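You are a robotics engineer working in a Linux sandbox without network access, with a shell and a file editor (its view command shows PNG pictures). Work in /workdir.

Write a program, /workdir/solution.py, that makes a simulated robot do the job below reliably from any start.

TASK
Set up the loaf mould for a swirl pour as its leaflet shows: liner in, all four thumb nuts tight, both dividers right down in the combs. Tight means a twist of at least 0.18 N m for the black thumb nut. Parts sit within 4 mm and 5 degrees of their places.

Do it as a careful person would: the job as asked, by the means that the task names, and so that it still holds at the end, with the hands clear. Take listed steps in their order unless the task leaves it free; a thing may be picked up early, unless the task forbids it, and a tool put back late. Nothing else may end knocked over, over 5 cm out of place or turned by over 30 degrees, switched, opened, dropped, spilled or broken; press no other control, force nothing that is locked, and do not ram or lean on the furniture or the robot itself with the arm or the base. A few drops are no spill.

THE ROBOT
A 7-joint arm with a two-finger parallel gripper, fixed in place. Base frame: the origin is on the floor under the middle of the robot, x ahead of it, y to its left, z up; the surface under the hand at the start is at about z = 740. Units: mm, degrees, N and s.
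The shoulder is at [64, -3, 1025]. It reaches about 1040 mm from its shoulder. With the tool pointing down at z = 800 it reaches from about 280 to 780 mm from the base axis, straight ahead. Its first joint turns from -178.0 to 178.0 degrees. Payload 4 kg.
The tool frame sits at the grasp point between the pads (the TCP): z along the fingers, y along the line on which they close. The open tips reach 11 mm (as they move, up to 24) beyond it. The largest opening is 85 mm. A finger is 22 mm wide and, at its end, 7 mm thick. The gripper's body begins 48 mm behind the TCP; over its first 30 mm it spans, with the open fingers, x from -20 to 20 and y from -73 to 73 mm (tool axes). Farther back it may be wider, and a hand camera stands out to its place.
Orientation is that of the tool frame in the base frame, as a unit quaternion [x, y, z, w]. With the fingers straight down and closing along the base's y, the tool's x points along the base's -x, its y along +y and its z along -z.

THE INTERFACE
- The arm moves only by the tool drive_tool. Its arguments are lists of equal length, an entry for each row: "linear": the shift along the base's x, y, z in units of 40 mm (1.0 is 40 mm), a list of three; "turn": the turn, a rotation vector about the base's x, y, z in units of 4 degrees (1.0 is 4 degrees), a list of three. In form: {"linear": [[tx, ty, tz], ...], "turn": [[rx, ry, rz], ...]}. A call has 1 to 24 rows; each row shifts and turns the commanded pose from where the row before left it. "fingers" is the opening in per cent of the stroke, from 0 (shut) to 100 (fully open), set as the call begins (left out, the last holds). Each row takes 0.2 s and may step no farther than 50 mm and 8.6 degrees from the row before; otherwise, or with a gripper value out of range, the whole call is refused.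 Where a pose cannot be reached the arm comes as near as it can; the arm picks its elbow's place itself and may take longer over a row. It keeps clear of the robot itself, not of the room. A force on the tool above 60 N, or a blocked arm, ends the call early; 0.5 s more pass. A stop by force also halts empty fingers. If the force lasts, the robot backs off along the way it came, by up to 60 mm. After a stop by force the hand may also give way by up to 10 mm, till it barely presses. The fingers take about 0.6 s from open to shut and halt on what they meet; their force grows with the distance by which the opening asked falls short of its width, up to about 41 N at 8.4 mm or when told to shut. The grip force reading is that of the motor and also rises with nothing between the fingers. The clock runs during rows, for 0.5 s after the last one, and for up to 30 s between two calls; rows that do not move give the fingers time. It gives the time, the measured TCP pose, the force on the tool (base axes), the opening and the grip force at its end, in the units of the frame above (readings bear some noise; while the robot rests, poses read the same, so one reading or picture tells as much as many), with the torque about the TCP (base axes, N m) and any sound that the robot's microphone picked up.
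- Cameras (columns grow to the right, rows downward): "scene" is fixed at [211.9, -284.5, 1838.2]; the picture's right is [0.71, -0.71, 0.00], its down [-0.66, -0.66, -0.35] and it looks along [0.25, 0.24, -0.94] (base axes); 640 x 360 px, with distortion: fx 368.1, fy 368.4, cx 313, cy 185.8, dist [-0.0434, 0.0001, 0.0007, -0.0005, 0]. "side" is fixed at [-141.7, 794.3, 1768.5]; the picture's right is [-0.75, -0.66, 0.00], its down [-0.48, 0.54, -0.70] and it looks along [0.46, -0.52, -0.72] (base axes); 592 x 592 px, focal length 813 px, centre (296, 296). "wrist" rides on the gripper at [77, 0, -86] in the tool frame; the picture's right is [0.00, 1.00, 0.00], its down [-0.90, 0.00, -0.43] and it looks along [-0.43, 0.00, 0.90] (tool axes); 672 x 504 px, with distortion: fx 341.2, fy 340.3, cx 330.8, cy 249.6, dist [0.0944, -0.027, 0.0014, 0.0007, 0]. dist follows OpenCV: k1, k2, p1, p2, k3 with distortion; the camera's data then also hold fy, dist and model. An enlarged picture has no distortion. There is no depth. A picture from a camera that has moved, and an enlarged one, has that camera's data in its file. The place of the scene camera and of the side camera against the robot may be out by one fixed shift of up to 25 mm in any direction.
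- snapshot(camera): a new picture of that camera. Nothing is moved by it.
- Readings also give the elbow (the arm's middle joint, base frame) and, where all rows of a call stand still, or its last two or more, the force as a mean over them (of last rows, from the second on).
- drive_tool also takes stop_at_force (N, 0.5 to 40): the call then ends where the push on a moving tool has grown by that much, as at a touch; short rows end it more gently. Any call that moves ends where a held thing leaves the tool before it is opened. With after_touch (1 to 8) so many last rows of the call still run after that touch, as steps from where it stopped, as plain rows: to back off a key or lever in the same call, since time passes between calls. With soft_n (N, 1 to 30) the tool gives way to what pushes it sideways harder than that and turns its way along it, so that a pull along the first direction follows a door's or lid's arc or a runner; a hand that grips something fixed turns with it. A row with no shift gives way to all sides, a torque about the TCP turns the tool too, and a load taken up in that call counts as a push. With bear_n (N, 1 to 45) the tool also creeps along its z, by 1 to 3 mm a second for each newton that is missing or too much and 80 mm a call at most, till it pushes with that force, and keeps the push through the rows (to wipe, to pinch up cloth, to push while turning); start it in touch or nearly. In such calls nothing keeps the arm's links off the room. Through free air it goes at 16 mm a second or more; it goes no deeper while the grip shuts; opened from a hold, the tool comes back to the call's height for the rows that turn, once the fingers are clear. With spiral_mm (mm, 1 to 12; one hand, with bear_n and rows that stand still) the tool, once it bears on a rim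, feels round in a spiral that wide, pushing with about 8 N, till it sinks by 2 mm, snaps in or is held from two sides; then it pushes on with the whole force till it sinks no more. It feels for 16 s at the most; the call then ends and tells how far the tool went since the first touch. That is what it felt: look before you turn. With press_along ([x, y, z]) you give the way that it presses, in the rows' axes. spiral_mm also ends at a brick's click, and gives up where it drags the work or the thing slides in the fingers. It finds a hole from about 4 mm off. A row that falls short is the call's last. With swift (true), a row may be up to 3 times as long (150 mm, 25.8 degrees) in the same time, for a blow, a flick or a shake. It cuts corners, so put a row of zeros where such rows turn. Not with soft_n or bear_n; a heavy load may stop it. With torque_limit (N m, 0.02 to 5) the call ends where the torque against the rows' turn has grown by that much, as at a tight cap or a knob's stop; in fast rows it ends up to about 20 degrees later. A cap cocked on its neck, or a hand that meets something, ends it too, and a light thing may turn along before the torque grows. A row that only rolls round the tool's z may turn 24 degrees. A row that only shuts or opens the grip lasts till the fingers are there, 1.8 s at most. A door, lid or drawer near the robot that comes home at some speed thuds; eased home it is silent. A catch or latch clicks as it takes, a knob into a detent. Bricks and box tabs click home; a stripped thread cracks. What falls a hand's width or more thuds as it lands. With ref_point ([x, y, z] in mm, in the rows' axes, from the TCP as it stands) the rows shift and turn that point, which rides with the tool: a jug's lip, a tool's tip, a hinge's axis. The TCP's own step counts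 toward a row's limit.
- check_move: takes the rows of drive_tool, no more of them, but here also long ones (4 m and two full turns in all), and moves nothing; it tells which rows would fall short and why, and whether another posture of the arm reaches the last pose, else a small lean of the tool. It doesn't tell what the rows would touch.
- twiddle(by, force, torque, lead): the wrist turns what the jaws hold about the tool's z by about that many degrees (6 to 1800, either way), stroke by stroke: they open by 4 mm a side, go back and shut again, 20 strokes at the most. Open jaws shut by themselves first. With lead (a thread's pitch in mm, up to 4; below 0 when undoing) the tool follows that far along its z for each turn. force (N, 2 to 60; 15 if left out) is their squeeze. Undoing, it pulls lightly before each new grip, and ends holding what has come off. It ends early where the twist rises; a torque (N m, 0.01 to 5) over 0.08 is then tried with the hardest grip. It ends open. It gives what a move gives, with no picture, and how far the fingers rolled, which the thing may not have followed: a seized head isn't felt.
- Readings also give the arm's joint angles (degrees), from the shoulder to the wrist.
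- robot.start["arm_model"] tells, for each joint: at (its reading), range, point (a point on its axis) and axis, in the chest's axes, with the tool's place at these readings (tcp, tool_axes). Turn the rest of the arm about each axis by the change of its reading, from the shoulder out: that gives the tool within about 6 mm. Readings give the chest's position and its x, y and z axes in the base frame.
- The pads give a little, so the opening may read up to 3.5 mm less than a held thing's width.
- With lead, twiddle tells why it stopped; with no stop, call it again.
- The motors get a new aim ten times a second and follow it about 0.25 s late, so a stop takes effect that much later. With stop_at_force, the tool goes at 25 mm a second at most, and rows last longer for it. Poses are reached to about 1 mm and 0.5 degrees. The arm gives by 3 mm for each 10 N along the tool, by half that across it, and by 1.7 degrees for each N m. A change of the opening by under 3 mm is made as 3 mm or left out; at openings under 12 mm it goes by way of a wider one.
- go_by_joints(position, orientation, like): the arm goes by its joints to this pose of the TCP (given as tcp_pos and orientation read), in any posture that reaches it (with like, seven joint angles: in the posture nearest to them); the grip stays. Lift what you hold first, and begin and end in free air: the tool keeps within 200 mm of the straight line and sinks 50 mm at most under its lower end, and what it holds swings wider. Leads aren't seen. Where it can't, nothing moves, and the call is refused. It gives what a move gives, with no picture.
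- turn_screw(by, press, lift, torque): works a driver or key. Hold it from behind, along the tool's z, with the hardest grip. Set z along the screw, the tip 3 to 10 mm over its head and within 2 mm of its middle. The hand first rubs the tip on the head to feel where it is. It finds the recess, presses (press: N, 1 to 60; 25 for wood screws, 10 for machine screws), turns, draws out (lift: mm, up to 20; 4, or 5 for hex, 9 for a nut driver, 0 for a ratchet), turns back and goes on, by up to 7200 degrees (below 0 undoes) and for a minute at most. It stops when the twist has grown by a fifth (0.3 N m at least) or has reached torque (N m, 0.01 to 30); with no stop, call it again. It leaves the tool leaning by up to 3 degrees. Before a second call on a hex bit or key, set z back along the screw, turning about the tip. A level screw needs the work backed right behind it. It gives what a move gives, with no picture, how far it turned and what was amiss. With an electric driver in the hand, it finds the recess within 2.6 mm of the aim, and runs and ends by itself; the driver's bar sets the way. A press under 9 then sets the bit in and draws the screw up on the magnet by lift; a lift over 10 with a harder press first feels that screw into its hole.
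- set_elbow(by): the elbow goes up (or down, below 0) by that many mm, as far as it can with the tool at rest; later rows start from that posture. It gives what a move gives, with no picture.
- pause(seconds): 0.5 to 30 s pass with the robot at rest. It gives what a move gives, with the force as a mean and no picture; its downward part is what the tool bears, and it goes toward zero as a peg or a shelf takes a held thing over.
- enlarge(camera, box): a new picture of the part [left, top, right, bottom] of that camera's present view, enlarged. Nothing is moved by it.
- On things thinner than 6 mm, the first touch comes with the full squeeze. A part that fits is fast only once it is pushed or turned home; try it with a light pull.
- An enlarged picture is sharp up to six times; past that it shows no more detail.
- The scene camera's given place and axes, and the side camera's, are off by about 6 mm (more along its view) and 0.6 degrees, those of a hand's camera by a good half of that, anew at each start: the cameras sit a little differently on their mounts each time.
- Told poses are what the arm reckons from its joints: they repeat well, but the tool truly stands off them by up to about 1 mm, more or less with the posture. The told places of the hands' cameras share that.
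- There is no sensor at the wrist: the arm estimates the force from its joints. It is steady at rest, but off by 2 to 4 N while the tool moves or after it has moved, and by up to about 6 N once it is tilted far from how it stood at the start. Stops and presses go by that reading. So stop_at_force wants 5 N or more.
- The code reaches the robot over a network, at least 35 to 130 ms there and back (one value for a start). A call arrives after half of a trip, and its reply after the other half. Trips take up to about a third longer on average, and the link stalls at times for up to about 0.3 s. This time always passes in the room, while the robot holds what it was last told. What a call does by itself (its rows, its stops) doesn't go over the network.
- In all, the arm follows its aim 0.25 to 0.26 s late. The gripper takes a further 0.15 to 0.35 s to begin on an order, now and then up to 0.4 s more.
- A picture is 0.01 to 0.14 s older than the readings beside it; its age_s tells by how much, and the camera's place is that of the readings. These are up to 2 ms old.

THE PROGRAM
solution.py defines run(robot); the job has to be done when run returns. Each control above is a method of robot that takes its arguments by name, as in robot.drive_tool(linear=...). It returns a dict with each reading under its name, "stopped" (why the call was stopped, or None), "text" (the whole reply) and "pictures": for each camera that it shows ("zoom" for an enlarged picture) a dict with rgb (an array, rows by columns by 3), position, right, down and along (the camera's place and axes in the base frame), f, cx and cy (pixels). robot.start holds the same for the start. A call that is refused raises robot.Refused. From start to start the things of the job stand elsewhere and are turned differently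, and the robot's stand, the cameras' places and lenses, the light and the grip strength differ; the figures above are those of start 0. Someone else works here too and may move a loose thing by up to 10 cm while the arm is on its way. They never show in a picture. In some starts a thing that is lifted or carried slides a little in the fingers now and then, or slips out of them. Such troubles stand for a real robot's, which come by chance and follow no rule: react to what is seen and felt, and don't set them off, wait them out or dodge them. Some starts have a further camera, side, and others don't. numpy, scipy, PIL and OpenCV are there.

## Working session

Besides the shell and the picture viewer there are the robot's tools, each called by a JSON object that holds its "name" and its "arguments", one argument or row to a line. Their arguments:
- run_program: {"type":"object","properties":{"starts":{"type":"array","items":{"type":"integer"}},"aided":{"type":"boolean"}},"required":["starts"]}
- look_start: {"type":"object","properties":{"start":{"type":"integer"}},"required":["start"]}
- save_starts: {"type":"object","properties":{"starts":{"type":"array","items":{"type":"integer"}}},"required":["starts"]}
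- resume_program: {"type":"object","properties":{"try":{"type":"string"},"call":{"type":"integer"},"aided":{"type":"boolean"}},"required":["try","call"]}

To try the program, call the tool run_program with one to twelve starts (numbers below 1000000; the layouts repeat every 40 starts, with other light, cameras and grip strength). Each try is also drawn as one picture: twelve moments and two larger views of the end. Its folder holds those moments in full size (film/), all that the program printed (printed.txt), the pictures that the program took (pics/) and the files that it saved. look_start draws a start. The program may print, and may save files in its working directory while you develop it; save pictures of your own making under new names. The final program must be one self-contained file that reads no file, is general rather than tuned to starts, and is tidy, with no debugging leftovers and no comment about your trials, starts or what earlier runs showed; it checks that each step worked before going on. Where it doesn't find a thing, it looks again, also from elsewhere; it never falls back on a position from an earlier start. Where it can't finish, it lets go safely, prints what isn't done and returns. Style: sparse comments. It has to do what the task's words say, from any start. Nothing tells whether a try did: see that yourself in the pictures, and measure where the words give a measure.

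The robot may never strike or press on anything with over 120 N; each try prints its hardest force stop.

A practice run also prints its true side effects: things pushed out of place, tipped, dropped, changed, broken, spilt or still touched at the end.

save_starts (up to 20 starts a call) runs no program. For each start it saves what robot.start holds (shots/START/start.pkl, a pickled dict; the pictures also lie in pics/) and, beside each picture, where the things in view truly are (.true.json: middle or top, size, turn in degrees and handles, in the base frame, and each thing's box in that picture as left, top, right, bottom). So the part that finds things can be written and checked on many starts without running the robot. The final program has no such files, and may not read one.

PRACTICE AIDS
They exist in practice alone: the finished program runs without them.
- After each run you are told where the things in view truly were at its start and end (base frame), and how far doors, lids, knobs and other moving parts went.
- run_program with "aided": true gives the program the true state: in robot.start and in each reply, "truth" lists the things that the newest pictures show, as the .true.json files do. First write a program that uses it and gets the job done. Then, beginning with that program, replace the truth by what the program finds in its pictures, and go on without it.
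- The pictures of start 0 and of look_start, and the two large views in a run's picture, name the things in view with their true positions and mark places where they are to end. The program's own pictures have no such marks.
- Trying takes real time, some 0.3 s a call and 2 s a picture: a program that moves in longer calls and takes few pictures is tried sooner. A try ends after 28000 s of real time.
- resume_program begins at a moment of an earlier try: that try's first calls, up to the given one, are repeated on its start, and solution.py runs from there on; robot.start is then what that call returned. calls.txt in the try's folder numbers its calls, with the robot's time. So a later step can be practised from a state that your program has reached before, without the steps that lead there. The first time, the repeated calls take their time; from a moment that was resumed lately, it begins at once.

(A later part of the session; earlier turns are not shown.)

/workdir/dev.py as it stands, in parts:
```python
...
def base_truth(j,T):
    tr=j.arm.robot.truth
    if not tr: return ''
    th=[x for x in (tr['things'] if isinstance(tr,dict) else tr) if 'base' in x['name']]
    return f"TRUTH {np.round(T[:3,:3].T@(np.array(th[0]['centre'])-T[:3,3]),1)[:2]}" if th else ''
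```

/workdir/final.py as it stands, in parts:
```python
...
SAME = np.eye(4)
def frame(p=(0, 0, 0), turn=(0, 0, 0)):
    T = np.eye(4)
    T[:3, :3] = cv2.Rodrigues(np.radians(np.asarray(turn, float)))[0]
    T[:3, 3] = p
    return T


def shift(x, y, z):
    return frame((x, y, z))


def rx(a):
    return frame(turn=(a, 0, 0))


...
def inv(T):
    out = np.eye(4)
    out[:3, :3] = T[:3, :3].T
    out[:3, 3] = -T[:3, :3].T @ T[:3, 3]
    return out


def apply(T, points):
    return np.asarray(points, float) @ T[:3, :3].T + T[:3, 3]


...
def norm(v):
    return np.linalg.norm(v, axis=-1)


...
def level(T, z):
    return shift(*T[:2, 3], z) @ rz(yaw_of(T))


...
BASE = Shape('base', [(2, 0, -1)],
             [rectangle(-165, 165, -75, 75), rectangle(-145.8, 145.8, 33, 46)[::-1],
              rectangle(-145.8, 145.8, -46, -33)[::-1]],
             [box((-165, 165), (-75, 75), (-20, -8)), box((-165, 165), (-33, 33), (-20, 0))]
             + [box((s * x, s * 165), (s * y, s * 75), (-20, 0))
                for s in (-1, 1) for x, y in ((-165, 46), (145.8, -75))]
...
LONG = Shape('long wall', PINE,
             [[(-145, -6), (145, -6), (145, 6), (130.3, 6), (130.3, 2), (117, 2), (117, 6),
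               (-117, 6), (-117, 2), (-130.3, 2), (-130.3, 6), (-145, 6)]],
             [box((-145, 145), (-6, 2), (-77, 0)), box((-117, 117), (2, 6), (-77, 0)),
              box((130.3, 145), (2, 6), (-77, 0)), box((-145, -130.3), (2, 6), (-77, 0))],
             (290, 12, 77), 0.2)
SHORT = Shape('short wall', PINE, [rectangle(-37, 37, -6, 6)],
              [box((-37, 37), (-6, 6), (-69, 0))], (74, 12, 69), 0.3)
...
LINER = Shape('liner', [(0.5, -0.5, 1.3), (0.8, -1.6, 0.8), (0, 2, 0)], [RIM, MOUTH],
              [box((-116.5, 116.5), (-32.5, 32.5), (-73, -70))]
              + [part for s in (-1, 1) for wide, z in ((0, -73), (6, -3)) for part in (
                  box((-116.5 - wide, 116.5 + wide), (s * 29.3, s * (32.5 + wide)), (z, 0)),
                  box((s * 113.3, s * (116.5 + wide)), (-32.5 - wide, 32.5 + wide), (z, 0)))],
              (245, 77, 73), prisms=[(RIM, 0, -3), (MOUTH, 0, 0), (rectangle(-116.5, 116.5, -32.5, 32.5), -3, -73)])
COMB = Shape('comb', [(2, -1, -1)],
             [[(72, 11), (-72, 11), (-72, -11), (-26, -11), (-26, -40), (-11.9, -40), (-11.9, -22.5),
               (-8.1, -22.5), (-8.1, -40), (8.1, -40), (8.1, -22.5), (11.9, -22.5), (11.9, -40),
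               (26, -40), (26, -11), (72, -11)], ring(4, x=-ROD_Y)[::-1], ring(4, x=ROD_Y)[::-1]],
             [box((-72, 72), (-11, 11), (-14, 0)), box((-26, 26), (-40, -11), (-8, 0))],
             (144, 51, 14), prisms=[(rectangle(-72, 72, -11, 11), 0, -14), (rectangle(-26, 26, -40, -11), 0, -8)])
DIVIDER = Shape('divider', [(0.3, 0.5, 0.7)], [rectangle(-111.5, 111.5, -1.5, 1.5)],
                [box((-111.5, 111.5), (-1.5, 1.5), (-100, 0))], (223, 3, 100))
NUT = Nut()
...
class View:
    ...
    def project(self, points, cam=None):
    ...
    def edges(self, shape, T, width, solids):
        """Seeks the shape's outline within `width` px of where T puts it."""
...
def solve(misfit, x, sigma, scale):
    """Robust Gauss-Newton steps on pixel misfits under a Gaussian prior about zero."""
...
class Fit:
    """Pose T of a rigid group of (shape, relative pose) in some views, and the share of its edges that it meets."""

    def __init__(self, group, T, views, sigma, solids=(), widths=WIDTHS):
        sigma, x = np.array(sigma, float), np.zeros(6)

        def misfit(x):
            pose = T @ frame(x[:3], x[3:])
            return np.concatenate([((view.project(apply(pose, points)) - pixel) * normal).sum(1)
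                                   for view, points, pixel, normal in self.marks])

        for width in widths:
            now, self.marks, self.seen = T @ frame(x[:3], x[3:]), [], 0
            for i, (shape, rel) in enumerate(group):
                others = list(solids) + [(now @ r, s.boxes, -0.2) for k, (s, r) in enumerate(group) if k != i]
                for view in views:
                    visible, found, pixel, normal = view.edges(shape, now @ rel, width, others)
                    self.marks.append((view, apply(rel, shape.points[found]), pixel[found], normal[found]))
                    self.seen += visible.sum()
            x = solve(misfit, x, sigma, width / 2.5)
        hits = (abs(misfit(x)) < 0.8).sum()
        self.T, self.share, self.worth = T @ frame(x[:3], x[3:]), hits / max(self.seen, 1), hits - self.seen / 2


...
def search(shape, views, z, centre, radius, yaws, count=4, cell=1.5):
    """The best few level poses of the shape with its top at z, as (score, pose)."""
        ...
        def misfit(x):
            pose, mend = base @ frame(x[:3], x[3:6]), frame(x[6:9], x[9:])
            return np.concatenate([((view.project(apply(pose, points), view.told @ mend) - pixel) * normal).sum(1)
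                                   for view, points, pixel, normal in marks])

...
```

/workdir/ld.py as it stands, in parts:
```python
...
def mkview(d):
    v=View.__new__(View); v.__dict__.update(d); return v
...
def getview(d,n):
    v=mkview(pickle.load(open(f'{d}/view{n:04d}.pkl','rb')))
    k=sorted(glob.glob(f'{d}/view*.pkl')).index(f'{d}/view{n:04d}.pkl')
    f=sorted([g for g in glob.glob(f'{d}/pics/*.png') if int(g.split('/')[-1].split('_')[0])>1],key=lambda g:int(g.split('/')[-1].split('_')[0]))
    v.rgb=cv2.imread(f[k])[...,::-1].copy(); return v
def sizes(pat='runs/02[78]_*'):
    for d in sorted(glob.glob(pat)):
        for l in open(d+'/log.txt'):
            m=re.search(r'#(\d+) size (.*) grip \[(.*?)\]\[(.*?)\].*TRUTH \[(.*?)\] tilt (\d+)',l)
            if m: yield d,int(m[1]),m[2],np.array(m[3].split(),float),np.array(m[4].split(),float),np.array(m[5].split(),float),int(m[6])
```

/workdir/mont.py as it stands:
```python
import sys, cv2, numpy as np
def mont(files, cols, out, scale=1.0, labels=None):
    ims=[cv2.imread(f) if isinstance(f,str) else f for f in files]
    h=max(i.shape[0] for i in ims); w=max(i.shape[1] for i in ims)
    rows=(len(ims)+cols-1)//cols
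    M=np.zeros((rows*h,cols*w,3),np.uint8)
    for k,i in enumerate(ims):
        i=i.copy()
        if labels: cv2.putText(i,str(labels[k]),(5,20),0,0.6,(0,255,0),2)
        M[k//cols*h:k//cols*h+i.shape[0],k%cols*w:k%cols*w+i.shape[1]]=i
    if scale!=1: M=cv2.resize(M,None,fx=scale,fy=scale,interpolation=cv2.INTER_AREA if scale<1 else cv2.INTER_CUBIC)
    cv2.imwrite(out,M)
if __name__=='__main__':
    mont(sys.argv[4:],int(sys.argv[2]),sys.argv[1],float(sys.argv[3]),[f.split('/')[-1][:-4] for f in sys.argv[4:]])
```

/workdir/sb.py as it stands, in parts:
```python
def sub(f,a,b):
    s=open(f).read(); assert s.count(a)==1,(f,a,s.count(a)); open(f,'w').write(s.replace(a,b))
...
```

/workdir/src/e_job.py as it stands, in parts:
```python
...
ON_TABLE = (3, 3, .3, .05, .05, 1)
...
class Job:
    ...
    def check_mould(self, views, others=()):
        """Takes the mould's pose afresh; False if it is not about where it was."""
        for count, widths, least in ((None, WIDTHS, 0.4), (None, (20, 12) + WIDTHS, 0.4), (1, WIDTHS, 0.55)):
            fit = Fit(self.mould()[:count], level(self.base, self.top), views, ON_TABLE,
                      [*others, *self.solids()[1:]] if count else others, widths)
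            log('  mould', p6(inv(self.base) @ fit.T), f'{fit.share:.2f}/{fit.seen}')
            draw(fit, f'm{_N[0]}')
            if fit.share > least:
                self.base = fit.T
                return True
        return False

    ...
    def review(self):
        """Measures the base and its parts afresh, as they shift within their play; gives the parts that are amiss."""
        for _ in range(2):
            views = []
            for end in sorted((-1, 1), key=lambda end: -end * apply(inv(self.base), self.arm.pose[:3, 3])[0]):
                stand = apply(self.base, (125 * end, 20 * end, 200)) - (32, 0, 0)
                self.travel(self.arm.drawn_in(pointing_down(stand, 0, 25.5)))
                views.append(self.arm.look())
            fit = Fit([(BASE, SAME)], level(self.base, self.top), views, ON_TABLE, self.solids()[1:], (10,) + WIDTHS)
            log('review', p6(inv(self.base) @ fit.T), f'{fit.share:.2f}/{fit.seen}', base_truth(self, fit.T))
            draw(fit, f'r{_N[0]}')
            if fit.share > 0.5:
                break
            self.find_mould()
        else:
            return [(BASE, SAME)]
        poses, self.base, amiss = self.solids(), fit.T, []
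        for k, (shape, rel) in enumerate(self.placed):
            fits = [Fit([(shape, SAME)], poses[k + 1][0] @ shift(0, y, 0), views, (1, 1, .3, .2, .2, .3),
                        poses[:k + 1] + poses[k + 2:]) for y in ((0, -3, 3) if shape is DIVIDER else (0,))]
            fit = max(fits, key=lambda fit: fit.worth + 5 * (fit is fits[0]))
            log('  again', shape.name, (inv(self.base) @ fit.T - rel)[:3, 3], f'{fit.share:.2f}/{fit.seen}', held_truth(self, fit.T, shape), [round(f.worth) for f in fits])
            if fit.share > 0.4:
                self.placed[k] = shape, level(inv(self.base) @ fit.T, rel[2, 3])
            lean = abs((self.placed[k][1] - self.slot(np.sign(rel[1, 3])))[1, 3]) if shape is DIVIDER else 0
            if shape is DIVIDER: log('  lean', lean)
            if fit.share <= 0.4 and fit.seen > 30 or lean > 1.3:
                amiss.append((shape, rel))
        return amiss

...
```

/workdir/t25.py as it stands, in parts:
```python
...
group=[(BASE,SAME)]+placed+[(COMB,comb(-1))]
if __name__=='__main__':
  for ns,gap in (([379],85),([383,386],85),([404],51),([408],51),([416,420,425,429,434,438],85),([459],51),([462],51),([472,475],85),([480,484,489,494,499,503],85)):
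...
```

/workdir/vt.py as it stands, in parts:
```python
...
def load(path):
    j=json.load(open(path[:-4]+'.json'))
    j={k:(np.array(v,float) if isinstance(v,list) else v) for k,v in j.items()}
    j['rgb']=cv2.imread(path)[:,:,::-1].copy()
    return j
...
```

{"name": "resume_program", "arguments": {
  "try": "043_start205",
  "call": 367,
  "aided": true
}}

```text
start 205: the program ran to its end; ended at 560 s after 8 calls; force stops 0; side effects: none; picture: runs/044_start205/film.png
truly, at the start (base frame, mm): grooved mould base middle [572.0, -130.0, 798.0], turned -90.0 degrees; purple mould liner middle [552.0, -375.0, 787.0], turned -90.0 degrees; long mould wall middle [526.0, 275.0, 789.0], turned 0.0 degrees; short mould wall middle [463.0, 81.0, 785.0], turned -90.0 degrees; red comb clamp middle [469.0, -473.0, 758.0], turned -90.0 degrees; swirl divider middle [527.0, 179.0, 801.0], turned 0.0 degrees; long mould wall middle [526.0, 225.0, 789.0], turned 0.0 degrees; short mould wall middle [593.0, 82.0, 785.0], turned -90.0 degrees; red comb clamp middle [635.0, -473.0, 758.0], turned -90.0 degrees; swirl divider middle [527.0, 133.0, 801.0], turned 0.0 degrees; black thumb nut middle [447.0, -547.0, 758.0], turned 0.0 degrees; black thumb nut middle [509.0, -559.0, 758.0], turned 80.0 degrees; black thumb nut middle [565.0, -554.0, 758.0], turned -111.0 degrees; black thumb nut middle [612.0, -568.0, 758.0], turned -6.0 degrees; slotted parts board middle [527.0, 177.0, 753.0], turned -90.0 degrees
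truly, at the end (base frame, mm): grooved mould base middle [572.0, -143.0, 798.0], turned -90.0 degrees; purple mould liner middle [573.0, -142.0, 796.0], turned 180.0 degrees; long mould wall middle [533.0, -143.0, 790.0], turned -90.0 degrees; short mould wall middle [572.0, -266.0, 795.0], turned -90.0 degrees; red comb clamp middle [572.0, -265.0, 836.0], turned 90.0 degrees; swirl divider middle [527.0, 179.0, 801.0], turned 0.0 degrees; long mould wall middle [612.0, -143.0, 790.0], turned 90.0 degrees; short mould wall middle [572.0, -19.0, 794.0], turned -90.0 degrees; red comb clamp middle [573.0, -22.0, 836.0], turned -90.0 degrees; swirl divider middle [527.0, 134.0, 801.0], turned 0.0 degrees; black thumb nut middle [447.0, -547.0, 758.0], turned 0.0 degrees; black thumb nut middle [509.0, -559.0, 758.0], turned 80.0 degrees; black thumb nut middle [565.0, -554.0, 758.0], turned -111.0 degrees; black thumb nut middle [612.0, -568.0, 758.0], turned -6.0 degrees; slotted parts board middle [527.0, 177.0, 753.0], turned -90.0 degrees; loaf mould leaflet middle [881.0, 115.0, 873.0], turned -87.0 degrees
== start
t: 555.0
tcp_pos: [573.6, -2.1, 872.1]
orientation: [0.997, 0.001, 0.076, 0.012]
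wrist_force: [2.2, -0.2, 0.2]
moment: [-0.11, 0.52, 0.08]
finger_gap: 0.0
grip_force: 12.4
joint angles: [1.7, 32.4, 1.8, 97.5, 0.7, 41.3, -0.7]
elbow: [286.1, 0.8, 1379.9]
joints allow a turn about the tool's z of: [230.0, -230.0]
chest position: [-0.1, 0.3, 1025.0]
chest axes: [[1.0, 0.0, 0.0], [0.0, 1.0, -0.0001], [0.0, 0.0001, 1.0]]
stopped in row 7: the force on the tool changed by as much as was asked; the commanded pose now lies on the row's line, as far along as the tool got
    grooved mould base [572.0, -143.0, 798.0] -90.0 0
    red comb clamp [572.0, -265.0, 836.0] 90.0 0
    red comb clamp [573.0, -22.0, 836.0] -90.0 0
== pause
t: 557.7
tcp_pos: [573.2, -5.1, 871.9]
orientation: [0.997, 0.001, 0.076, 0.015]
wrist_force: [1.2, -0.8, 0.4]
mean force: [1.2, -0.76, 0.34]
moment: [-0.02, 0.06, 0.17]
finger_gap: 0.0
grip_force: 13.8
joint angles: [1.6, 32.4, 1.9, 97.6, 0.9, 41.3, -0.6]
elbow: [286.1, 0.8, 1379.9]
chest position: [-0.1, 0.2, 1025.0]
chest axes: [[1.0, 0.0, 0.0], [0.0, 1.0, 0.0], [0.0, 0.0, 1.0]]
    grooved mould base [572.0, -143.0, 798.0] -90.0 0
    red comb clamp [572.0, -265.0, 836.0] 90.0 0
    red comb clamp [573.0, -22.0, 836.0] -90.0 0
== open
t: 559.4
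tcp_pos: [573.2, -5.1, 871.9]
orientation: [0.997, 0.001, 0.076, 0.015]
wrist_force: [1.2, -0.7, 0.3]
mean force: [1.2, -0.75, 0.35]
moment: [-0.03, 0.07, 0.19]
finger_gap: 84.7
grip_force: 0.1
joint angles: [1.6, 32.4, 1.9, 97.6, 0.9, 41.3, -0.6]
elbow: [286.1, 0.8, 1379.9]
joints allow a turn about the tool's z of: [230.0, -230.0]
chest position: [-0.1, 0.2, 1025.0]
chest axes: [[1.0, 0.0, 0.0], [0.0, 1.0, 0.0], [0.0, 0.0, 1.0]]
    grooved mould base [572.0, -143.0, 798.0] -90.0 0
    red comb clamp [572.0, -265.0, 836.0] 90.0 0
    red comb clamp [573.0, -22.0, 836.0] -90.0 0
```

```bash
cd /workdir && cp final_v1.py solution.py; ls runs | tail -2
```

```text
043_start239
044_start205
```

```bash
cd /workdir && python3 - <<'E'
import re,glob,numpy as np
rows=[]
for f in glob.glob('runs/04[02]_*/log.txt')+glob.glob('runs/03[5-9]_*/log.txt'):
    for l in open(f):
        m=re.search(r'#(\d+)\s+(mould|review) \[(.*?)\]\[(.*?)\] ([\d.]+)/(\d+)',l)
        if m: rows.append((f,int(m[1]),m[2],np.array(m[3].split(),float),np.array(m[4].split(),float),float(m[5]),int(m[6])))
for kind in ('mould','review'):
    s=np.array([r[5] for r in rows if r[2]==kind]); print(kind,len(s),np.percentile(s,[0,1,2,5,10,25,50,75,95]))
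for r in rows:
    if r[5]<0.55 or np.linalg.norm(r[3])>3: print(r[0][5:17],r[1],r[2],r[3],r[4][2],r[5],r[6])
E
```

```text
mould 869 [0.25   0.4568 0.48   0.56   0.64   0.7    0.78   0.85   0.98  ]
review 194 [0.51   0.52   0.5286 0.5965 0.61   0.79   0.97   1.     1.    ]
042_start135 427 mould [-0.1  -0.27  0.25] 0.07 0.49 78
042_start135 431 mould [0.14 0.25 0.06] -0.07 0.49 67
042_start135 691 mould [ 0.37 -1.41  0.18] 0.71 0.48 222
042_start135 709 mould [ 0.67 -1.77  0.1 ] 0.7 0.47 222
042_start135 718 mould [-0.04 -0.06 -0.02] 0.01 0.47 219
042_start137 96 mould [-0.22 -0.04  0.06] 0.06 0.51 152
042_start137 386 mould [ 0.21 -0.97  0.04] -0.45 0.53 124
042_start137 390 mould [ 0.12 -0.39  0.06] -0.16 0.54 111
042_start140 169 review [-0.04  0.32 -0.17] 0.01 0.53 271
042_start140 218 review [ 0.69  0.25 -0.56] 0.14 0.51 242
042_start140 815 mould [0.12 0.16 0.24] 0.06 0.47 160
042_start140 822 mould [-0.23 -0.01 -0.14] 0.22 0.53 158
042_start155 475 mould [2.25 0.45 0.43] -0.81 0.28 182
042_start155 475 mould [1.91 4.14 0.68] 0.23 0.33 183
042_start155 485 mould [0.19 0.69 0.14] 0.36 0.34 194
042_start155 485 mould [ 0.14  3.73 -0.08] -0.01 0.64 190
042_start139 199 review [-0.2   0.19 -0.5 ] -0.1 0.52 257
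042_start139 658 mould [-0.53  0.27  0.01] -0.03 0.53 168
042_start134 227 review [ 0.61  0.36 -0.69] -0.01 0.52 259
042_start134 706 mould [-0.05 -0.06  0.04] -0.1 0.5 159
042_start134 724 mould [-0.76  0.61 -0.04] -0.13 0.46 161
042_start134 731 mould [-1.07 -0.7   0.14] 0.09 0.53 156
037_start120 96 mould [ 0.19 -0.4   0.17] -0.03 0.47 129
037_start120 250 mould [-0.63 -0.39 -0.03] 0.06 0.51 399
037_start120 277 mould [-0.03  0.09  0.22] 0.05 0.43 2530
037_start120 728 mould [-0.03 -0.01  0.36] -0.1 0.53 165
037_start120 735 mould [-0.07  0.05 -0.02] 0.06 0.53 165
037_start114 96 mould [-0.84  1.76  0.01] 0.57 0.48 154
037_start113 218 review [ 0.88  0.28 -0.67] 0.06 0.52 255
037_start113 438 mould [ 0.56 -0.64  0.2 ] -0.53 0.25 323
037_start113 438 mould [ 1.64 -3.37 -0.15] 0.93 0.82 327
037_start113 659 mould [-0.47 -0.4   0.13] 0.13 0.53 173
037_start110 668 mould [ 2.06  3.03 -0.02] 0.3 0.78 329
037_start119 410 mould [ 0.07 -0.11 -0.07] -0.0 0.47 144
037_start119 414 mould [-0.28  0.12  0.04] 0.03 0.5 131
037_start119 665 mould [0.24 0.86 0.08] -0.22 0.54 179
037_start119 674 mould [-0.18 -0.17  0.07] 0.01 0.52 179
037_start105 573 mould [-1.29 -1.84 -0.14] -1.73 0.3 238
037_start105 573 mould [-1.11  4.63  0.05] -1.47 0.85 240
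037_start121 254 mould [-0.01  0.09  0.23] 0.01 0.43 358
037_start121 390 mould [ 0.57 -0.34  0.31] -0.18 0.44 121
037_start121 394 mould [-0.15 -0.   -0.02] -0.01 0.47 114
037_start121 673 mould [ 0.38 -0.9   0.44] 0.1 0.46 160
037_start121 680 mould [0.06 0.03 0.01] 0.08 0.45 163
```

```bash
cd /workdir && nproc && ./lg.sh 042_start137 NOTHING 150 2>/dev/null | grep -v '   \. ' | sed -n '1,75p' | cut -c1-150; cat lg.sh
```

```text
2
#4 base [540.90 -135.31 759.97 y87.29 t0.13] sh1.00/249
#26 cal [ 0.77 -1.49 -0.16][-0.01  0.   -0.05] [542.48 -136.23 760.12 y87.33 t0.07] 0.9974342527261065
#32 board fittings board [532.93 -455.20 751.48 y-1.43 t0.06] sh0.83/189
#38 board parts board [579.01 192.42 751.60 y5.63 t0.04] sh0.83/182
#44   cand long wall 0.80 [574.14 240.05 828.23 y5.60 t0.11] sh0.98/168
#44   cand long wall 0.75 [569.19 289.85 828.20 y5.58 t0.20] sh1.00/168
#44   cand long wall 0.44 [756.16 103.16 828.19 y85.23 t0.02] sh0.42/105
#44   cand long wall 0.42 [637.01 201.66 828.16 y5.96 t0.17] sh0.31/153
#44   cand long wall 0.40 [543.53 96.63 827.80 y5.86 t0.01] sh0.44/133
#48 hover long wall [574.50 240.19 828.35 y5.65 t0.17] sh0.96/78
#52 SAVE held0 52
#55   mould [-0.01 -0.19  0.18][ 0.04 -0.06 -0.01] 1.00/118
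#58 ledge 0.029898247377062148
#62 size long wall grip [-45.09   0.02  -4.22][-0.    0.08  0.05] 1.00/33 
#62   mould [-0.09 -0.3   0.09][-0.   -0.    0.02] 1.00/76
#62 REL [-0.02  0.28 14.27][-0.18  0.34 -0.07]
#64 height -0.14982150134643746
#72   mould [0.16 0.36 0.08][ 0.02 -0.04 -0.01] 0.91/280
#72 placed long wall [0.2  0.15 0.03][-0.66 -0.06 -0.17] [581.96 -137.87 829.48 y87.18 t0.65] sh0.88/196 
#72 SAVE done1 72
#79 review [ 0.04  0.25 -0.31][-0.02  0.07  0.02] 0.84/358 
#79   again long wall [0.05 0.07 0.44] 0.77/148  [40]
#85   cand long wall 0.76 [569.17 290.01 828.41 y5.62 t0.10] sh1.00/168
#85   cand long wall 0.46 [756.13 102.69 828.21 y85.21 t0.02] sh0.44/103
#85   cand long wall 0.40 [543.52 96.77 827.76 y-174.12 t0.03] sh0.44/133
#85   cand long wall 0.37 [571.15 194.52 828.48 y-175.28 t0.03] sh0.27/168
#85   cand long wall 0.36 [624.63 150.90 828.27 y-175.20 t0.02] sh0.28/127
#89 hover long wall [569.72 289.82 828.50 y5.69 t0.16] sh0.96/78
#93 SAVE held1 93
#96   mould [-0.22 -0.04  0.06][ 0.01 -0.01  0.06] 0.51/152
#99 ledge -0.11651062477730534
#103 size long wall grip [-45.29  -0.02  -4.07][-0.   -0.09 -0.05] 0.91/33 
#103   mould [ 0.92 -0.25  0.23][ 0.    0.01 -0.05] 0.75/77
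#103 REL [ 0.71 -0.57 14.16][-0.36 -0.16  0.03]
#105 height -0.18099461130552186
#113   mould [-0.46  0.21 -0.35][0.02 0.04 0.03] 0.74/333
#113 placed long wall [-0.52  0.21  0.43][ 0.34 -0.16 -0.06] [503.27 -133.53 829.54 y-92.66 t0.38] sh0.82/209 
#113 SAVE done2 113
#120 review [-0.21 -0.04 -0.04][-0.03 -0.05 -0.03] 0.61/270 
#120   again long wall [ 0.03 -0.04  0.17] 0.89/148  [57]
#120   again long wall [0.2  0.16 0.22] 1.00/136  [68]
#126   cand short wall 0.83 [523.53 91.37 820.49 y5.65 t0.10] sh0.95/76
#126   cand short wall 0.78 [652.76 104.08 820.44 y5.61 t0.04] sh0.96/49
#126   cand short wall 0.62 [799.64 -16.54 820.17 y85.11 t0.02] sh0.91/34
#126   cand short wall 0.59 [765.86 7.65 820.07 y87.59 t0.04] sh0.38/42
#126   cand short wall 0.50 [503.24 187.49 820.20 y5.68 t0.02] sh0.44/84
#130 hover short wall [523.60 91.38 820.40 y5.71 t0.17] sh0.98/42
#134 SAVE held2 134
#143 size short wall grip [ 5.27  0.01 -3.36][-0.07 -0.57 -0.19] 0.92/174 
#143   mould [-0.23 -0.1   0.3 ][-0.06 -0.   -0.03] 0.73/611
#152 size short wall grip [ 5.11 -0.01 -3.62][ 0.37 -0.54 -0.5 ] 0.78/174 
#152   mould [ 0.1  -0.17  0.23][-0.   -0.01 -0.02] 0.74/507
#152 REL [ 6.98 -2.56 75.63][ 0.57 -0.35 -0.48]
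#154 height 1.008333208776648
#162   mould [-0.31  0.19  0.1 ][0.02 0.04 0.04] 0.71/419
#162 placed short wall [-0.07 -1.12 -0.42][ 0.01 -0.7   0.18] [536.42 -260.65 829.32 y-2.80 t0.75] sh1.00/84 
#162 SAVE done3 162
#169 review [ 0.52  0.01 -0.74][ 0.05 -0.02  0.01] 0.61/261 
#169   again long wall [-1.01  0.1   0.9 ] 0.89/148  [58]
#169   again long wall [-1.36  0.03  0.79] 1.00/139  [70]
#169   again short wall [-0.25  0.24  0.78] 0.86/42  [15]
#175   cand short wall 0.79 [652.99 103.77 820.20 y5.47 t0.06] sh0.96/49
#175   cand short wall 0.58 [751.18 -12.18 820.18 y83.37 t0.02] sh0.36/42
#175   cand short wall 0.58 [799.93 -15.20 820.16 y85.13 t0.03] sh0.88/34
#175   cand short wall 0.52 [508.82 103.74 820.16 y5.67 t0.02] sh0.28/67
#175   cand short wall 0.50 [773.84 269.31 820.13 y85.34 t0.01] sh0.50/42
#179 hover short wall [652.36 104.19 820.17 y5.58 t0.07] sh1.00/42
#183 SAVE held3 183
#192 size short wall grip [ 4.99 -0.07 -4.13][-0.44 -0.63 -0.2 ] 0.84/174 
#192   mould [-0.48 -0.11  1.  ][-0.09  0.03 -0.03] 0.76/618
#201 size short wall grip [ 5.03 -0.08 -4.09][-0.31 -0.67 -0.27] 0.83/174 
#201   mould [ 0.02 -0.06 -0.04][ 0.02 -0.04  0.  ] 0.67/515
#201 REL [ 6.89 -3.04 75.64][ 0.08 -0.34  0.15]
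#203 height 0.004196019426899511
#211   mould [ 0.38  0.26 -0.13][ 0.02  0.02 -0.02] 0.78/441
#!/bin/bash
# lg.sh run [pattern-to-drop]
f=$(ls -d /workdir/runs/$1*/ | head -1)log.txt
grep -v "${2:-   \. }" $f | sed 's/^ *[0-9]* //; s/ sg\[[^]]*\]//' | cut -c1-${3:-230}
```

```bash
cd /workdir && cat > t26.py <<'E'
from ld import *
import sys
def log(*a): pass
def draw(*a): pass
SH={s.name:s for s in (BASE,LONG,SHORT,LINER,COMB,DIVIDER,NUT)}
ORDER=[LONG,LONG,SHORT,SHORT,LINER,COMB,COMB]+[NUT]*4+[DIVIDER]*2
def p6inv(a,b): return frame(np.array(a.split(),float),np.array(b.split(),float))
def cases(d):
    sts=sorted((pickle.load(open(f,'rb')) for f in glob.glob(d+'/st_*.pkl')),key=lambda s:s['n'])
    ns=sorted(int(f[-8:-4]) for f in glob.glob(d+'/view*.pkl'))
    L=[l for l in open(d+'/log.txt') if '   . ' not in l]
    for i,l in enumerate(L):
        m=re.search(r'#(\d+)\s+mould \[(.*?)\]\[(.*?)\] ([\d.]+)/(\d+)',l)
        if not m or float(m[4])<=0.4: continue
        n=int(m[1]); prev=[s for s in sts if s['n']<n]
        if not prev: continue
        st=prev[-1]; nxt=([s for s in sts if s['n']>=n]+[st])[0]
        placed=[(SH[a],T) for a,T in (nxt['placed'][:len(st['placed'])])]
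        k=ns.index(n) if n in ns else None
        if k is None: continue
        g=re.search(r'size (.*) grip \[(.*?)\]\[(.*?)\]',L[i-1]); kind='nut'; cnt=1; oth=None
        if g and f'#{n} ' in L[i-1]:
            sh=SH[g[1]]; grip=inv(rx(180))@p6inv(g[2],g[3]); kind='size'; cnt=3 if sh in(SHORT,DIVIDER) else 1; oth=(sh,grip,1)
        elif ' placed ' in L[i+1] and len(nxt['placed'])>len(placed): kind='exam'; cnt=2
        elif 'ledge' in L[i+1]: kind='ledge'; oth=(SH[st['held']],st['grip'],4)
        elif int(m[5])>1000: kind='stock'; cnt=6
        elif len(placed)<7: continue
        vs=[getview(d,x) for x in ns[k-cnt+1:k+1]]
        others=[(v.hand@oth[1],oth[0].boxes,oth[2]) for v in vs] if oth else []
        base=nxt['base']
        if kind=='exam': a,T=nxt['placed'][len(placed)]; others=[(base@T,SH[a].boxes,1)]
        f=Fit([(BASE,SAME)]+placed,level(base,st['top']),vs,ON_TABLE,others)
        if abs(f.share-float(m[4]))>0.1: continue
        yield dict(d=d,n=n,kind=kind,views=vs,others=others,base=f.T,placed=placed,top=st['top'],share=f.share)
if __name__=='__main__':
    out=[]
    for d in sorted(glob.glob('runs/042_*')):
        c=list(cases(d)); print(d,len(c),flush=True)
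        for x in c:
            x['placed']=[(s.name,T) for s,T in x['placed']]; x['views']=[v.__dict__ for v in x['views']]
        pickle.dump(c,open(f'/tmp/mc_{d[-3:]}.pkl','wb'))
E
time python3 t26.py
```

```text
Traceback (most recent call last):
  File "/workdir/t26.py", line 38, in <module>
    c=list(cases(d)); print(d,len(c),flush=True)
  File "/workdir/t26.py", line 25, in cases
    elif 'ledge' in L[i+1]: kind='ledge'; oth=(SH[st['held']],st['grip'],4)
                                               ~~^^^^^^^^^^^^
KeyError: None

real	0m0.491s
user	0m0.625s
sys	0m0.012s
```

```bash
cd /workdir && sed -i "s/elif 'ledge' in L\[i+1\]: kind='ledge'; oth=(SH\[st\['held'\]\],st\['grip'\],4)/elif 'ledge' in L[i+1]:\n            if not st['held']: continue\n            kind='ledge'; oth=(SH[st['held']],st['grip'],4)/" t26.py && time python3 t26.py
```

```text
runs/042_start132 53
runs/042_start134 51
runs/042_start135 51
runs/042_start137 51
runs/042_start138 51
runs/042_start139 53
runs/042_start140 52
runs/042_start155 48
real	1m2.910s
user	1m2.087s
sys	0m0.712s
```

```bash
cd /workdir && cat > t27.py <<'E'
from ld import *
import sys
SH={s.name:s for s in (BASE,LONG,SHORT,LINER,COMB,DIVIDER,NUT)}
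def loadc(f):
    c=pickle.load(open(f,'rb'))
    for x in c: x['placed']=[(SH[a],T) for a,T in x['placed']]; x['views']=[mkview(v) for v in x['views']]
    return c
def dirs(group,T,views,solids):
    r=np.zeros((2,2))
    for i,(shape,rel) in enumerate(group):
        others=list(solids)+[(T@q,s.boxes,-0.2) for k,(s,q) in enumerate(group) if k!=i]
        cross=abs(shape.along@rel[1,:3])>0.7
        for v in views:
            vis,found,pix,nor=v.edges(shape,T@rel,1.5,others)
            hit=found&(abs(((v.project(apply(T@rel,shape.points))-pix)*nor).sum(1))<0.8)
            for k,m in enumerate((~cross,cross)): r[k]+=(hit&m).sum(),(vis&m).sum()
    return r
if __name__=='__main__':
    out=[]
    for f in sorted(glob.glob('/tmp/mc_*.pkl'))[int(sys.argv[1])::2]:
        for x in loadc(f):
            group=[(BASE,SAME)]+x['placed']
            for dx,dy in ((0,0),(7,0),(-7,0),(13,0),(-13,0),(22,0),(-40,0),(0,5),(0,-8),(0,13)):
                fit=Fit(group,level(x['base']@shift(dx,dy,0),x['top']),x['views'],ON_TABLE,x['others'])
                e=(inv(x['base'])@fit.T)[:2,3]
                out.append((x['d'][-3:],x['n'],x['kind'],len(x['placed']),dx,dy,e,fit.share,fit.seen,dirs(group,fit.T,x['views'],x['others'])))
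    pickle.dump(out,open(f'/tmp/o27_{sys.argv[1]}.pkl','wb'))
E
export OMP_NUM_THREADS=1 OPENBLAS_NUM_THREADS=1; (timeout 570 python3 t27.py 0 & timeout 570 python3 t27.py 1 & wait); ls -la /tmp/o27*
```

```text
-rw-r--r-- 1 agent agent 355734 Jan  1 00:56 /tmp/o27_0.pkl
-rw-r--r-- 1 agent agent 348713 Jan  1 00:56 /tmp/o27_1.pkl
```

```bash
cd /workdir && python3 - <<'E'
import pickle,numpy as np
np.set_printoptions(precision=2,suppress=True,linewidth=200)
o=pickle.load(open('/tmp/o27_0.pkl','rb'))+pickle.load(open('/tmp/o27_1.pkl','rb'))
P=[0,2,10,50,90,98,100]
for kind in ('ledge','size','exam','nut','stock'):
    print('==',kind)
    for name,sel in (('true',lambda r:r[4]==0==r[5]),('badx',lambda r:abs(r[6][0])>2.5),('bady',lambda r:abs(r[6][0])<=2.5 and abs(r[6][1])>2)):
        R=[r for r in o if r[2]==kind and sel(r)]
        if not R: continue
        sh=np.array([r[7] for r in R]); D=np.array([r[9] for r in R])
        lo=D[:,0,0]/np.maximum(D[:,0,1],1); cr=D[:,1,0]/np.maximum(D[:,1,1],1)
        print(name,len(R),'pass .4:',(sh>.4).mean().round(2),'share',np.percentile(sh,P),'long',np.percentile(lo,P),'cross',np.percentile(cr,P),'ncross',np.percentile(D[:,1,1],[0,10,50]))
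E
```

```text
== ledge
true 32 pass .4: 1.0 share [0.51 0.55 0.64 0.9  1.   1.   1.  ] long [0.44 0.48 0.57 0.9  1.   1.   1.  ] cross [0.71 0.73 0.85 0.94 1.   1.   1.  ] ncross [ 6.  17.1 65.5]
badx 192 pass .4: 0.94 share [0.24 0.33 0.46 0.56 0.9  0.94 0.95] long [0.29 0.37 0.52 0.71 1.   1.   1.  ] cross [0.   0.   0.   0.09 0.29 0.86 1.  ] ncross [ 0.  6. 31.]
bady 85 pass .4: 0.11 share [0.06 0.1  0.17 0.27 0.4  0.44 0.54] long [0.   0.   0.07 0.17 0.32 0.39 0.54] cross [0.19 0.23 0.37 0.53 0.82 0.92 0.97] ncross [  6.  17. 104.]
== size
true 114 pass .4: 1.0 share [0.65 0.67 0.7  0.81 0.98 1.   1.  ] long [0.63 0.64 0.68 0.8  0.97 1.   1.  ] cross [0.58 0.63 0.78 0.99 1.   1.   1.  ] ncross [ 1.   6.  20.5]
badx 689 pass .4: 0.97 share [0.04 0.39 0.47 0.58 0.8  0.97 1.  ] long [0.01 0.52 0.6  0.71 0.95 1.   1.  ] cross [0.   0.   0.   0.07 0.36 1.   1.  ] ncross [ 0.  3. 36.]
bady 326 pass .4: 0.01 share [0.01 0.03 0.13 0.24 0.31 0.37 0.44] long [0.   0.01 0.07 0.14 0.25 0.31 0.38] cross [0.   0.   0.36 0.7  1.   1.   1.  ] ncross [ 0.   5.5 24.5]
== exam
true 72 pass .4: 1.0 share [0.58 0.6  0.73 0.8  0.89 0.94 0.95] long [0.56 0.59 0.7  0.78 0.87 0.92 0.94] cross [0.44 0.52 0.62 0.88 1.   1.   1.  ] ncross [41.  54.1 96. ]
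badx 411 pass .4: 0.91 share [0.27 0.33 0.4  0.52 0.68 0.74 0.79] long [0.37 0.46 0.54 0.64 0.82 0.86 0.92] cross [0.   0.   0.03 0.09 0.19 0.26 0.5 ] ncross [ 25.  51. 106.]
bady 193 pass .4: 0.01 share [0.12 0.16 0.19 0.24 0.32 0.36 0.47] long [0.05 0.08 0.1  0.15 0.22 0.28 0.33] cross [0.28 0.33 0.39 0.54 0.69 0.95 0.98] ncross [ 41.   61.2 102. ]
== nut
true 189 pass .4: 1.0 share [0.47 0.49 0.57 0.72 0.86 0.91 0.96] long [0.37 0.52 0.6  0.76 0.9  0.93 0.96] cross [0.29 0.39 0.48 0.7  0.85 0.93 0.99] ncross [25.  41.8 79. ]
badx 1132 pass .4: 0.56 share [0.15 0.22 0.28 0.42 0.54 0.59 0.64] long [0.19 0.32 0.43 0.61 0.76 0.83 0.9 ] cross [0.   0.   0.01 0.05 0.17 0.25 0.43] ncross [17. 44. 78.]
bady 546 pass .4: 0.02 share [0.1  0.13 0.2  0.28 0.36 0.4  0.47] long [0.01 0.04 0.08 0.13 0.21 0.29 0.38] cross [0.16 0.25 0.35 0.54 0.68 0.74 0.84] ncross [16. 42. 79.]
== stock
true 3 pass .4: 1.0 share [0.78 0.78 0.78 0.79 0.8  0.8  0.8 ] long [0.72 0.72 0.72 0.72 0.75 0.75 0.75] cross [0.88 0.88 0.89 0.95 0.96 0.96 0.96] ncross [446.  446.8 450. ]
badx 17 pass .4: 0.94 share [0.39 0.39 0.4  0.47 0.54 0.55 0.55] long [0.53 0.54 0.54 0.61 0.7  0.71 0.71] cross [0.06 0.06 0.07 0.09 0.19 0.26 0.28] ncross [411. 444. 450.]
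bady 6 pass .4: 0.17 share [0.23 0.24 0.24 0.29 0.41 0.43 0.44] long [0.11 0.11 0.12 0.18 0.28 0.3  0.3 ] cross [0.43 0.43 0.44 0.61 0.71 0.73 0.73] ncross [444. 444. 448.]
```

```bash
cd /workdir && rm -rf old9 && cp -r src old9 && cat sb.py && python3 - <<'E'
from sb import *
sub(C,'''    """Pose T of a rigid group of (shape, relative pose) in some views, and the share of its edges that it meets."""
''','''    """Pose T of a rigid group of (shape, relative pose) in some views, and the share of its edges that it meets.

    `crosswise` is that share among the edges that run along y: the others still match after a slide along x.
    """
''')
sub(C,'''            now, self.marks, self.seen = T @ frame(x[:3], x[3:]), [], 0
''','''            now, self.marks, kinds = T @ frame(x[:3], x[3:]), [], []
''')
sub(C,'''                    self.seen += visible.sum()
            x = solve(misfit, x, sigma, width / 2.5)
        hits = (abs(misfit(x)) < 0.8).sum()
        self.T, self.share, self.worth = T @ frame(x[:3], x[3:]), hits / max(self.seen, 1), hits - self.seen / 2
''','''                    kinds.append(np.c_[found, abs(shape.along @ rel[1, :3]) > 0.7][visible])
            x = solve(misfit, x, sigma, width / 2.5)
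        hits, (found, across) = abs(misfit(x)) < 0.8, np.concatenate(kinds).T
        self.T, self.seen = T @ frame(x[:3], x[3:]), len(found)
        self.share, self.worth = hits.sum() / max(self.seen, 1), hits.sum() - self.seen / 2
        self.crosswise = (hits[across[found]].sum() + 2) / (across.sum() + 4)
''')
sub(J,'''            log('  mould', p6(inv(self.base) @ fit.T), f'{fit.share:.2f}/{fit.seen}')
            draw(fit, f'm{_N[0]}')
            if fit.share > least:
''','''            log('  mould', p6(inv(self.base) @ fit.T), f'{fit.share:.2f}/{fit.seen} x{fit.crosswise:.2f}')
            draw(fit, f'm{_N[0]}')
            if fit.share > least and fit.crosswise > 0.28:
''')
sub(J,'''f'{fit.share:.2f}/{fit.seen}', base_truth(self, fit.T))''','''f'{fit.share:.2f}/{fit.seen} x{fit.crosswise:.2f}', base_truth(self, fit.T))''')
E
cat > t28.py <<'E'
from t27 import *
import ld
ld.log=ld.draw=lambda *a:None; ld.p6=lambda T:''; ld._N=[0]
if __name__=='__main__':
    out=[]
    for f in sorted(glob.glob('/tmp/mc_*.pkl'))[int(sys.argv[1])::2]:
        for x in loadc(f)[int(sys.argv[2])::3]:
            j=Job.__new__(Job); j.placed=x['placed']; j.top=x['top']
            for dx,dy in ((0,0),(4,0),(-7,0),(13,0),(-22,0),(40,0),(0,5),(0,-8),(0,13)):
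                j.base=x['base']@shift(dx,dy,0)
                ok=j.check_mould(x['views'],x['others'])
                out.append((x['d'][-3:],x['n'],x['kind'],len(x['placed']),dx,dy,(inv(x['base'])@j.base)[:2,3],ok))
    pickle.dump(out,open(f'/tmp/o28_{sys.argv[1]}.pkl','wb'))
E
cat > t28s.py <<'E'
import pickle,numpy as np
o=pickle.load(open('/tmp/o28_0.pkl','rb'))+pickle.load(open('/tmp/o28_1.pkl','rb'))
for kind in ('ledge','size','exam','nut','stock'):
    print(kind,end=': ')
    for d in ((0,0),(4,0),(-7,0),(13,0),(-22,0),(40,0),(0,5),(0,-8),(0,13)):
        R=[r for r in o if r[2]==kind and r[4:6]==d]
        print(d,'%d/%d/%d'%(sum(r[7] and np.linalg.norm(r[6])<2 for r in R),sum(not r[7] for r in R),sum(r[7] and np.linalg.norm(r[6])>=2 for r in R)),end='  ')
    print()
print([(r[0],r[1],r[2],r[3],r[4],r[5],r[6].round(0).tolist()) for r in o if r[7] and np.linalg.norm(r[6])>=2][:60])
E
export OMP_NUM_THREADS=1 OPENBLAS_NUM_THREADS=1; (timeout 570 python3 t28.py 0 0 & timeout 570 python3 t28.py 1 0 & wait); python3 t28s.py
```

```text
def sub(f,a,b):
    s=open(f).read(); assert s.count(a)==1,(f,a,s.count(a)); open(f,'w').write(s.replace(a,b))
def between(f,a,b,new):
    s=open(f).read(); i=s.index(a); j=s.index(b,i) if b else len(s); open(f,'w').write(s[:i]+new+s[j:])
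A,B,C,S,D,J,R,N,G=('/workdir/src/'+n+'.py' for n in 'a_geom b_shapes c_vision cc_seek d_arm e_job ee_rescue f_nuts g_run'.split())
ledge: (0, 0) 24/0/0  (4, 0) 24/0/0  (-7, 0) 18/0/6  (13, 0) 0/13/11  (-22, 0) 0/9/15  (40, 0) 0/17/7  (0, 5) 23/0/1  (0, -8) 24/0/0  (0, 13) 4/7/13  
size: (0, 0) 35/0/0  (4, 0) 33/1/1  (-7, 0) 21/1/13  (13, 0) 12/8/15  (-22, 0) 0/21/14  (40, 0) 0/22/13  (0, 5) 35/0/0  (0, -8) 33/1/1  (0, 13) 15/20/0  
exam: (0, 0) 15/0/0  (4, 0) 14/0/1  (-7, 0) 12/0/3  (13, 0) 5/6/4  (-22, 0) 0/14/1  (40, 0) 0/15/0  (0, 5) 15/0/0  (0, -8) 15/0/0  (0, 13) 6/9/0  
nut: (0, 0) 62/0/0  (4, 0) 57/0/5  (-7, 0) 60/1/1  (13, 0) 29/25/8  (-22, 0) 0/37/25  (40, 0) 0/55/7  (0, 5) 59/0/3  (0, -8) 56/4/2  (0, 13) 1/46/15  
stock: (0, 0) 2/0/0  (4, 0) 2/0/0  (-7, 0) 2/0/0  (13, 0) 2/0/0  (-22, 0) 0/2/0  (40, 0) 0/2/0  (0, 5) 2/0/0  (0, -8) 2/0/0  (0, 13) 1/0/1  
[('132', 55, 'ledge', 0, 40, 0, [40.0, 0.0]), ('132', 103, 'size', 1, -7, 0, [-7.0, 0.0]), ('132', 103, 'size', 1, 13, 0, [12.0, -0.0]), ('132', 103, 'size', 1, 40, 0, [40.0, -0.0]), ('132', 348, 'size', 2, -22, 0, [-23.0, -0.0]), ('132', 434, 'size', 4, -7, 0, [-7.0, 0.0]), ('132', 434, 'size', 4, 13, 0, [12.0, 0.0]), ('132', 434, 'size', 4, -22, 0, [-32.0, -0.0]), ('132', 434, 'size', 4, 40, 0, [40.0, -0.0]), ('132', 474, 'size', 5, -22, 0, [-22.0, -0.0]), ('132', 512, 'size', 6, -7, 0, [-6.0, 0.0]), ('132', 512, 'size', 6, 13, 0, [13.0, 0.0]), ('132', 512, 'size', 6, -22, 0, [-15.0, -0.0]), ('132', 512, 'size', 6, 40, 0, [39.0, 0.0]), ('132', 573, 'nut', 7, -7, 0, [-7.0, -0.0]), ('132', 573, 'nut', 7, 13, 0, [16.0, -0.0]), ('132', 573, 'nut', 7, -22, 0, [-24.0, -0.0]), ('132', 622, 'nut', 7, 13, 0, [12.0, 0.0]), ('132', 622, 'nut', 7, -22, 0, [-23.0, 0.0]), ('132', 653, 'nut', 7, -22, 0, [-20.0, -0.0]), ('132',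 760, 'nut', 9, -22, 0, [-19.0, -0.0]), ('132', 760, 'nut', 9, 40, 0, [38.0, -0.0]), ('132', 837, 'nut', 9, -22, 0, [-19.0, -0.0]), ('132', 837, 'nut', 9, 40, 0, [40.0, 0.0]), ('132', 837, 'nut', 9, 0, 13, [-0.0, 16.0]), ('132', 868, 'nut', 9, 4, 0, [4.0, -0.0]), ('132', 868, 'nut', 9, 0, 13, [-0.0, 15.0]), ('132', 936, 'size', 11, 13, 0, [13.0, 0.0]), ('132', 936, 'size', 11, 40, 0, [40.0, 0.0]), ('132', 983, 'size', 12, 13, 0, [13.0, 0.0]), ('132', 983, 'size', 12, 40, 0, [40.0, 0.0]), ('135', 111, 'ledge', 0, -22, 0, [-23.0, 0.0]), ('135', 111, 'ledge', 0, 0, 13, [-0.0, 8.0]), ('135', 152, 'ledge', 1, -7, 0, [-11.0, -0.0]), ('135', 152, 'ledge', 1, 13, 0, [16.0, 0.0]), ('135', 152, 'ledge', 1, -22, 0, [-22.0, -0.0]), ('135', 291, 'size', 4, -22, 0, [-26.0, -0.0]), ('135', 291, 'size', 4, 40, 0, [40.0, -0.0]), ('135', 291, 'size', 4, 0, -8, [0.0, -9.0]), ('135', 368, 'size', 6, 13, 0, [13.0, 0.0]), ('135', 476, 'nut', 7, 0, 13, [-0.0, 9.0]), ('135', 502, 'nut', 7, 0, 5, [0.0, 4.0]), ('135', 502, 'nut', 7, 0, 13, [0.0, 13.0]), ('135', 656, 'nut', 9, 13, 0, [13.0, 0.0]), ('135', 656, 'nut', 9, 0, 13, [0.0, 13.0]), ('135', 682, 'nut', 9, 0, 13, [-0.0, 12.0]), ('135', 749, 'ledge', 11, 13, 0, [13.0, 0.0]), ('135', 749, 'ledge', 11, -22, 0, [-22.0, -0.0]), ('135', 749, 'ledge', 11, 0, 13, [0.0, 20.0]), ('135', 796, 'ledge', 12, 13, 0, [12.0, 0.0]), ('135', 796, 'ledge', 12, -22, 0, [-22.0, 0.0]), ('135', 796, 'ledge', 12, 0, 13, [0.0, 14.0]), ('138', 59, 'ledge', 0, 0, 13, [0.0, 7.0]), ('138', 100, 'ledge', 1, -7, 0, [-11.0, 0.0]), ('138', 100, 'ledge', 1, -22, 0, [-26.0, 0.0]), ('138', 100, 'ledge', 1, 0, 13, [-0.0, 11.0]), ('138', 240, 'size', 4, -7, 0, [-7.0, -0.0]), ('138', 240, 'size', 4, -22, 0, [-26.0, 0.0]), ('138', 280, 'size', 5, -7, 0, [-10.0, 0.0]), ('138', 280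, 'size', 5, 13, 0, [7.0, -0.0])]
```

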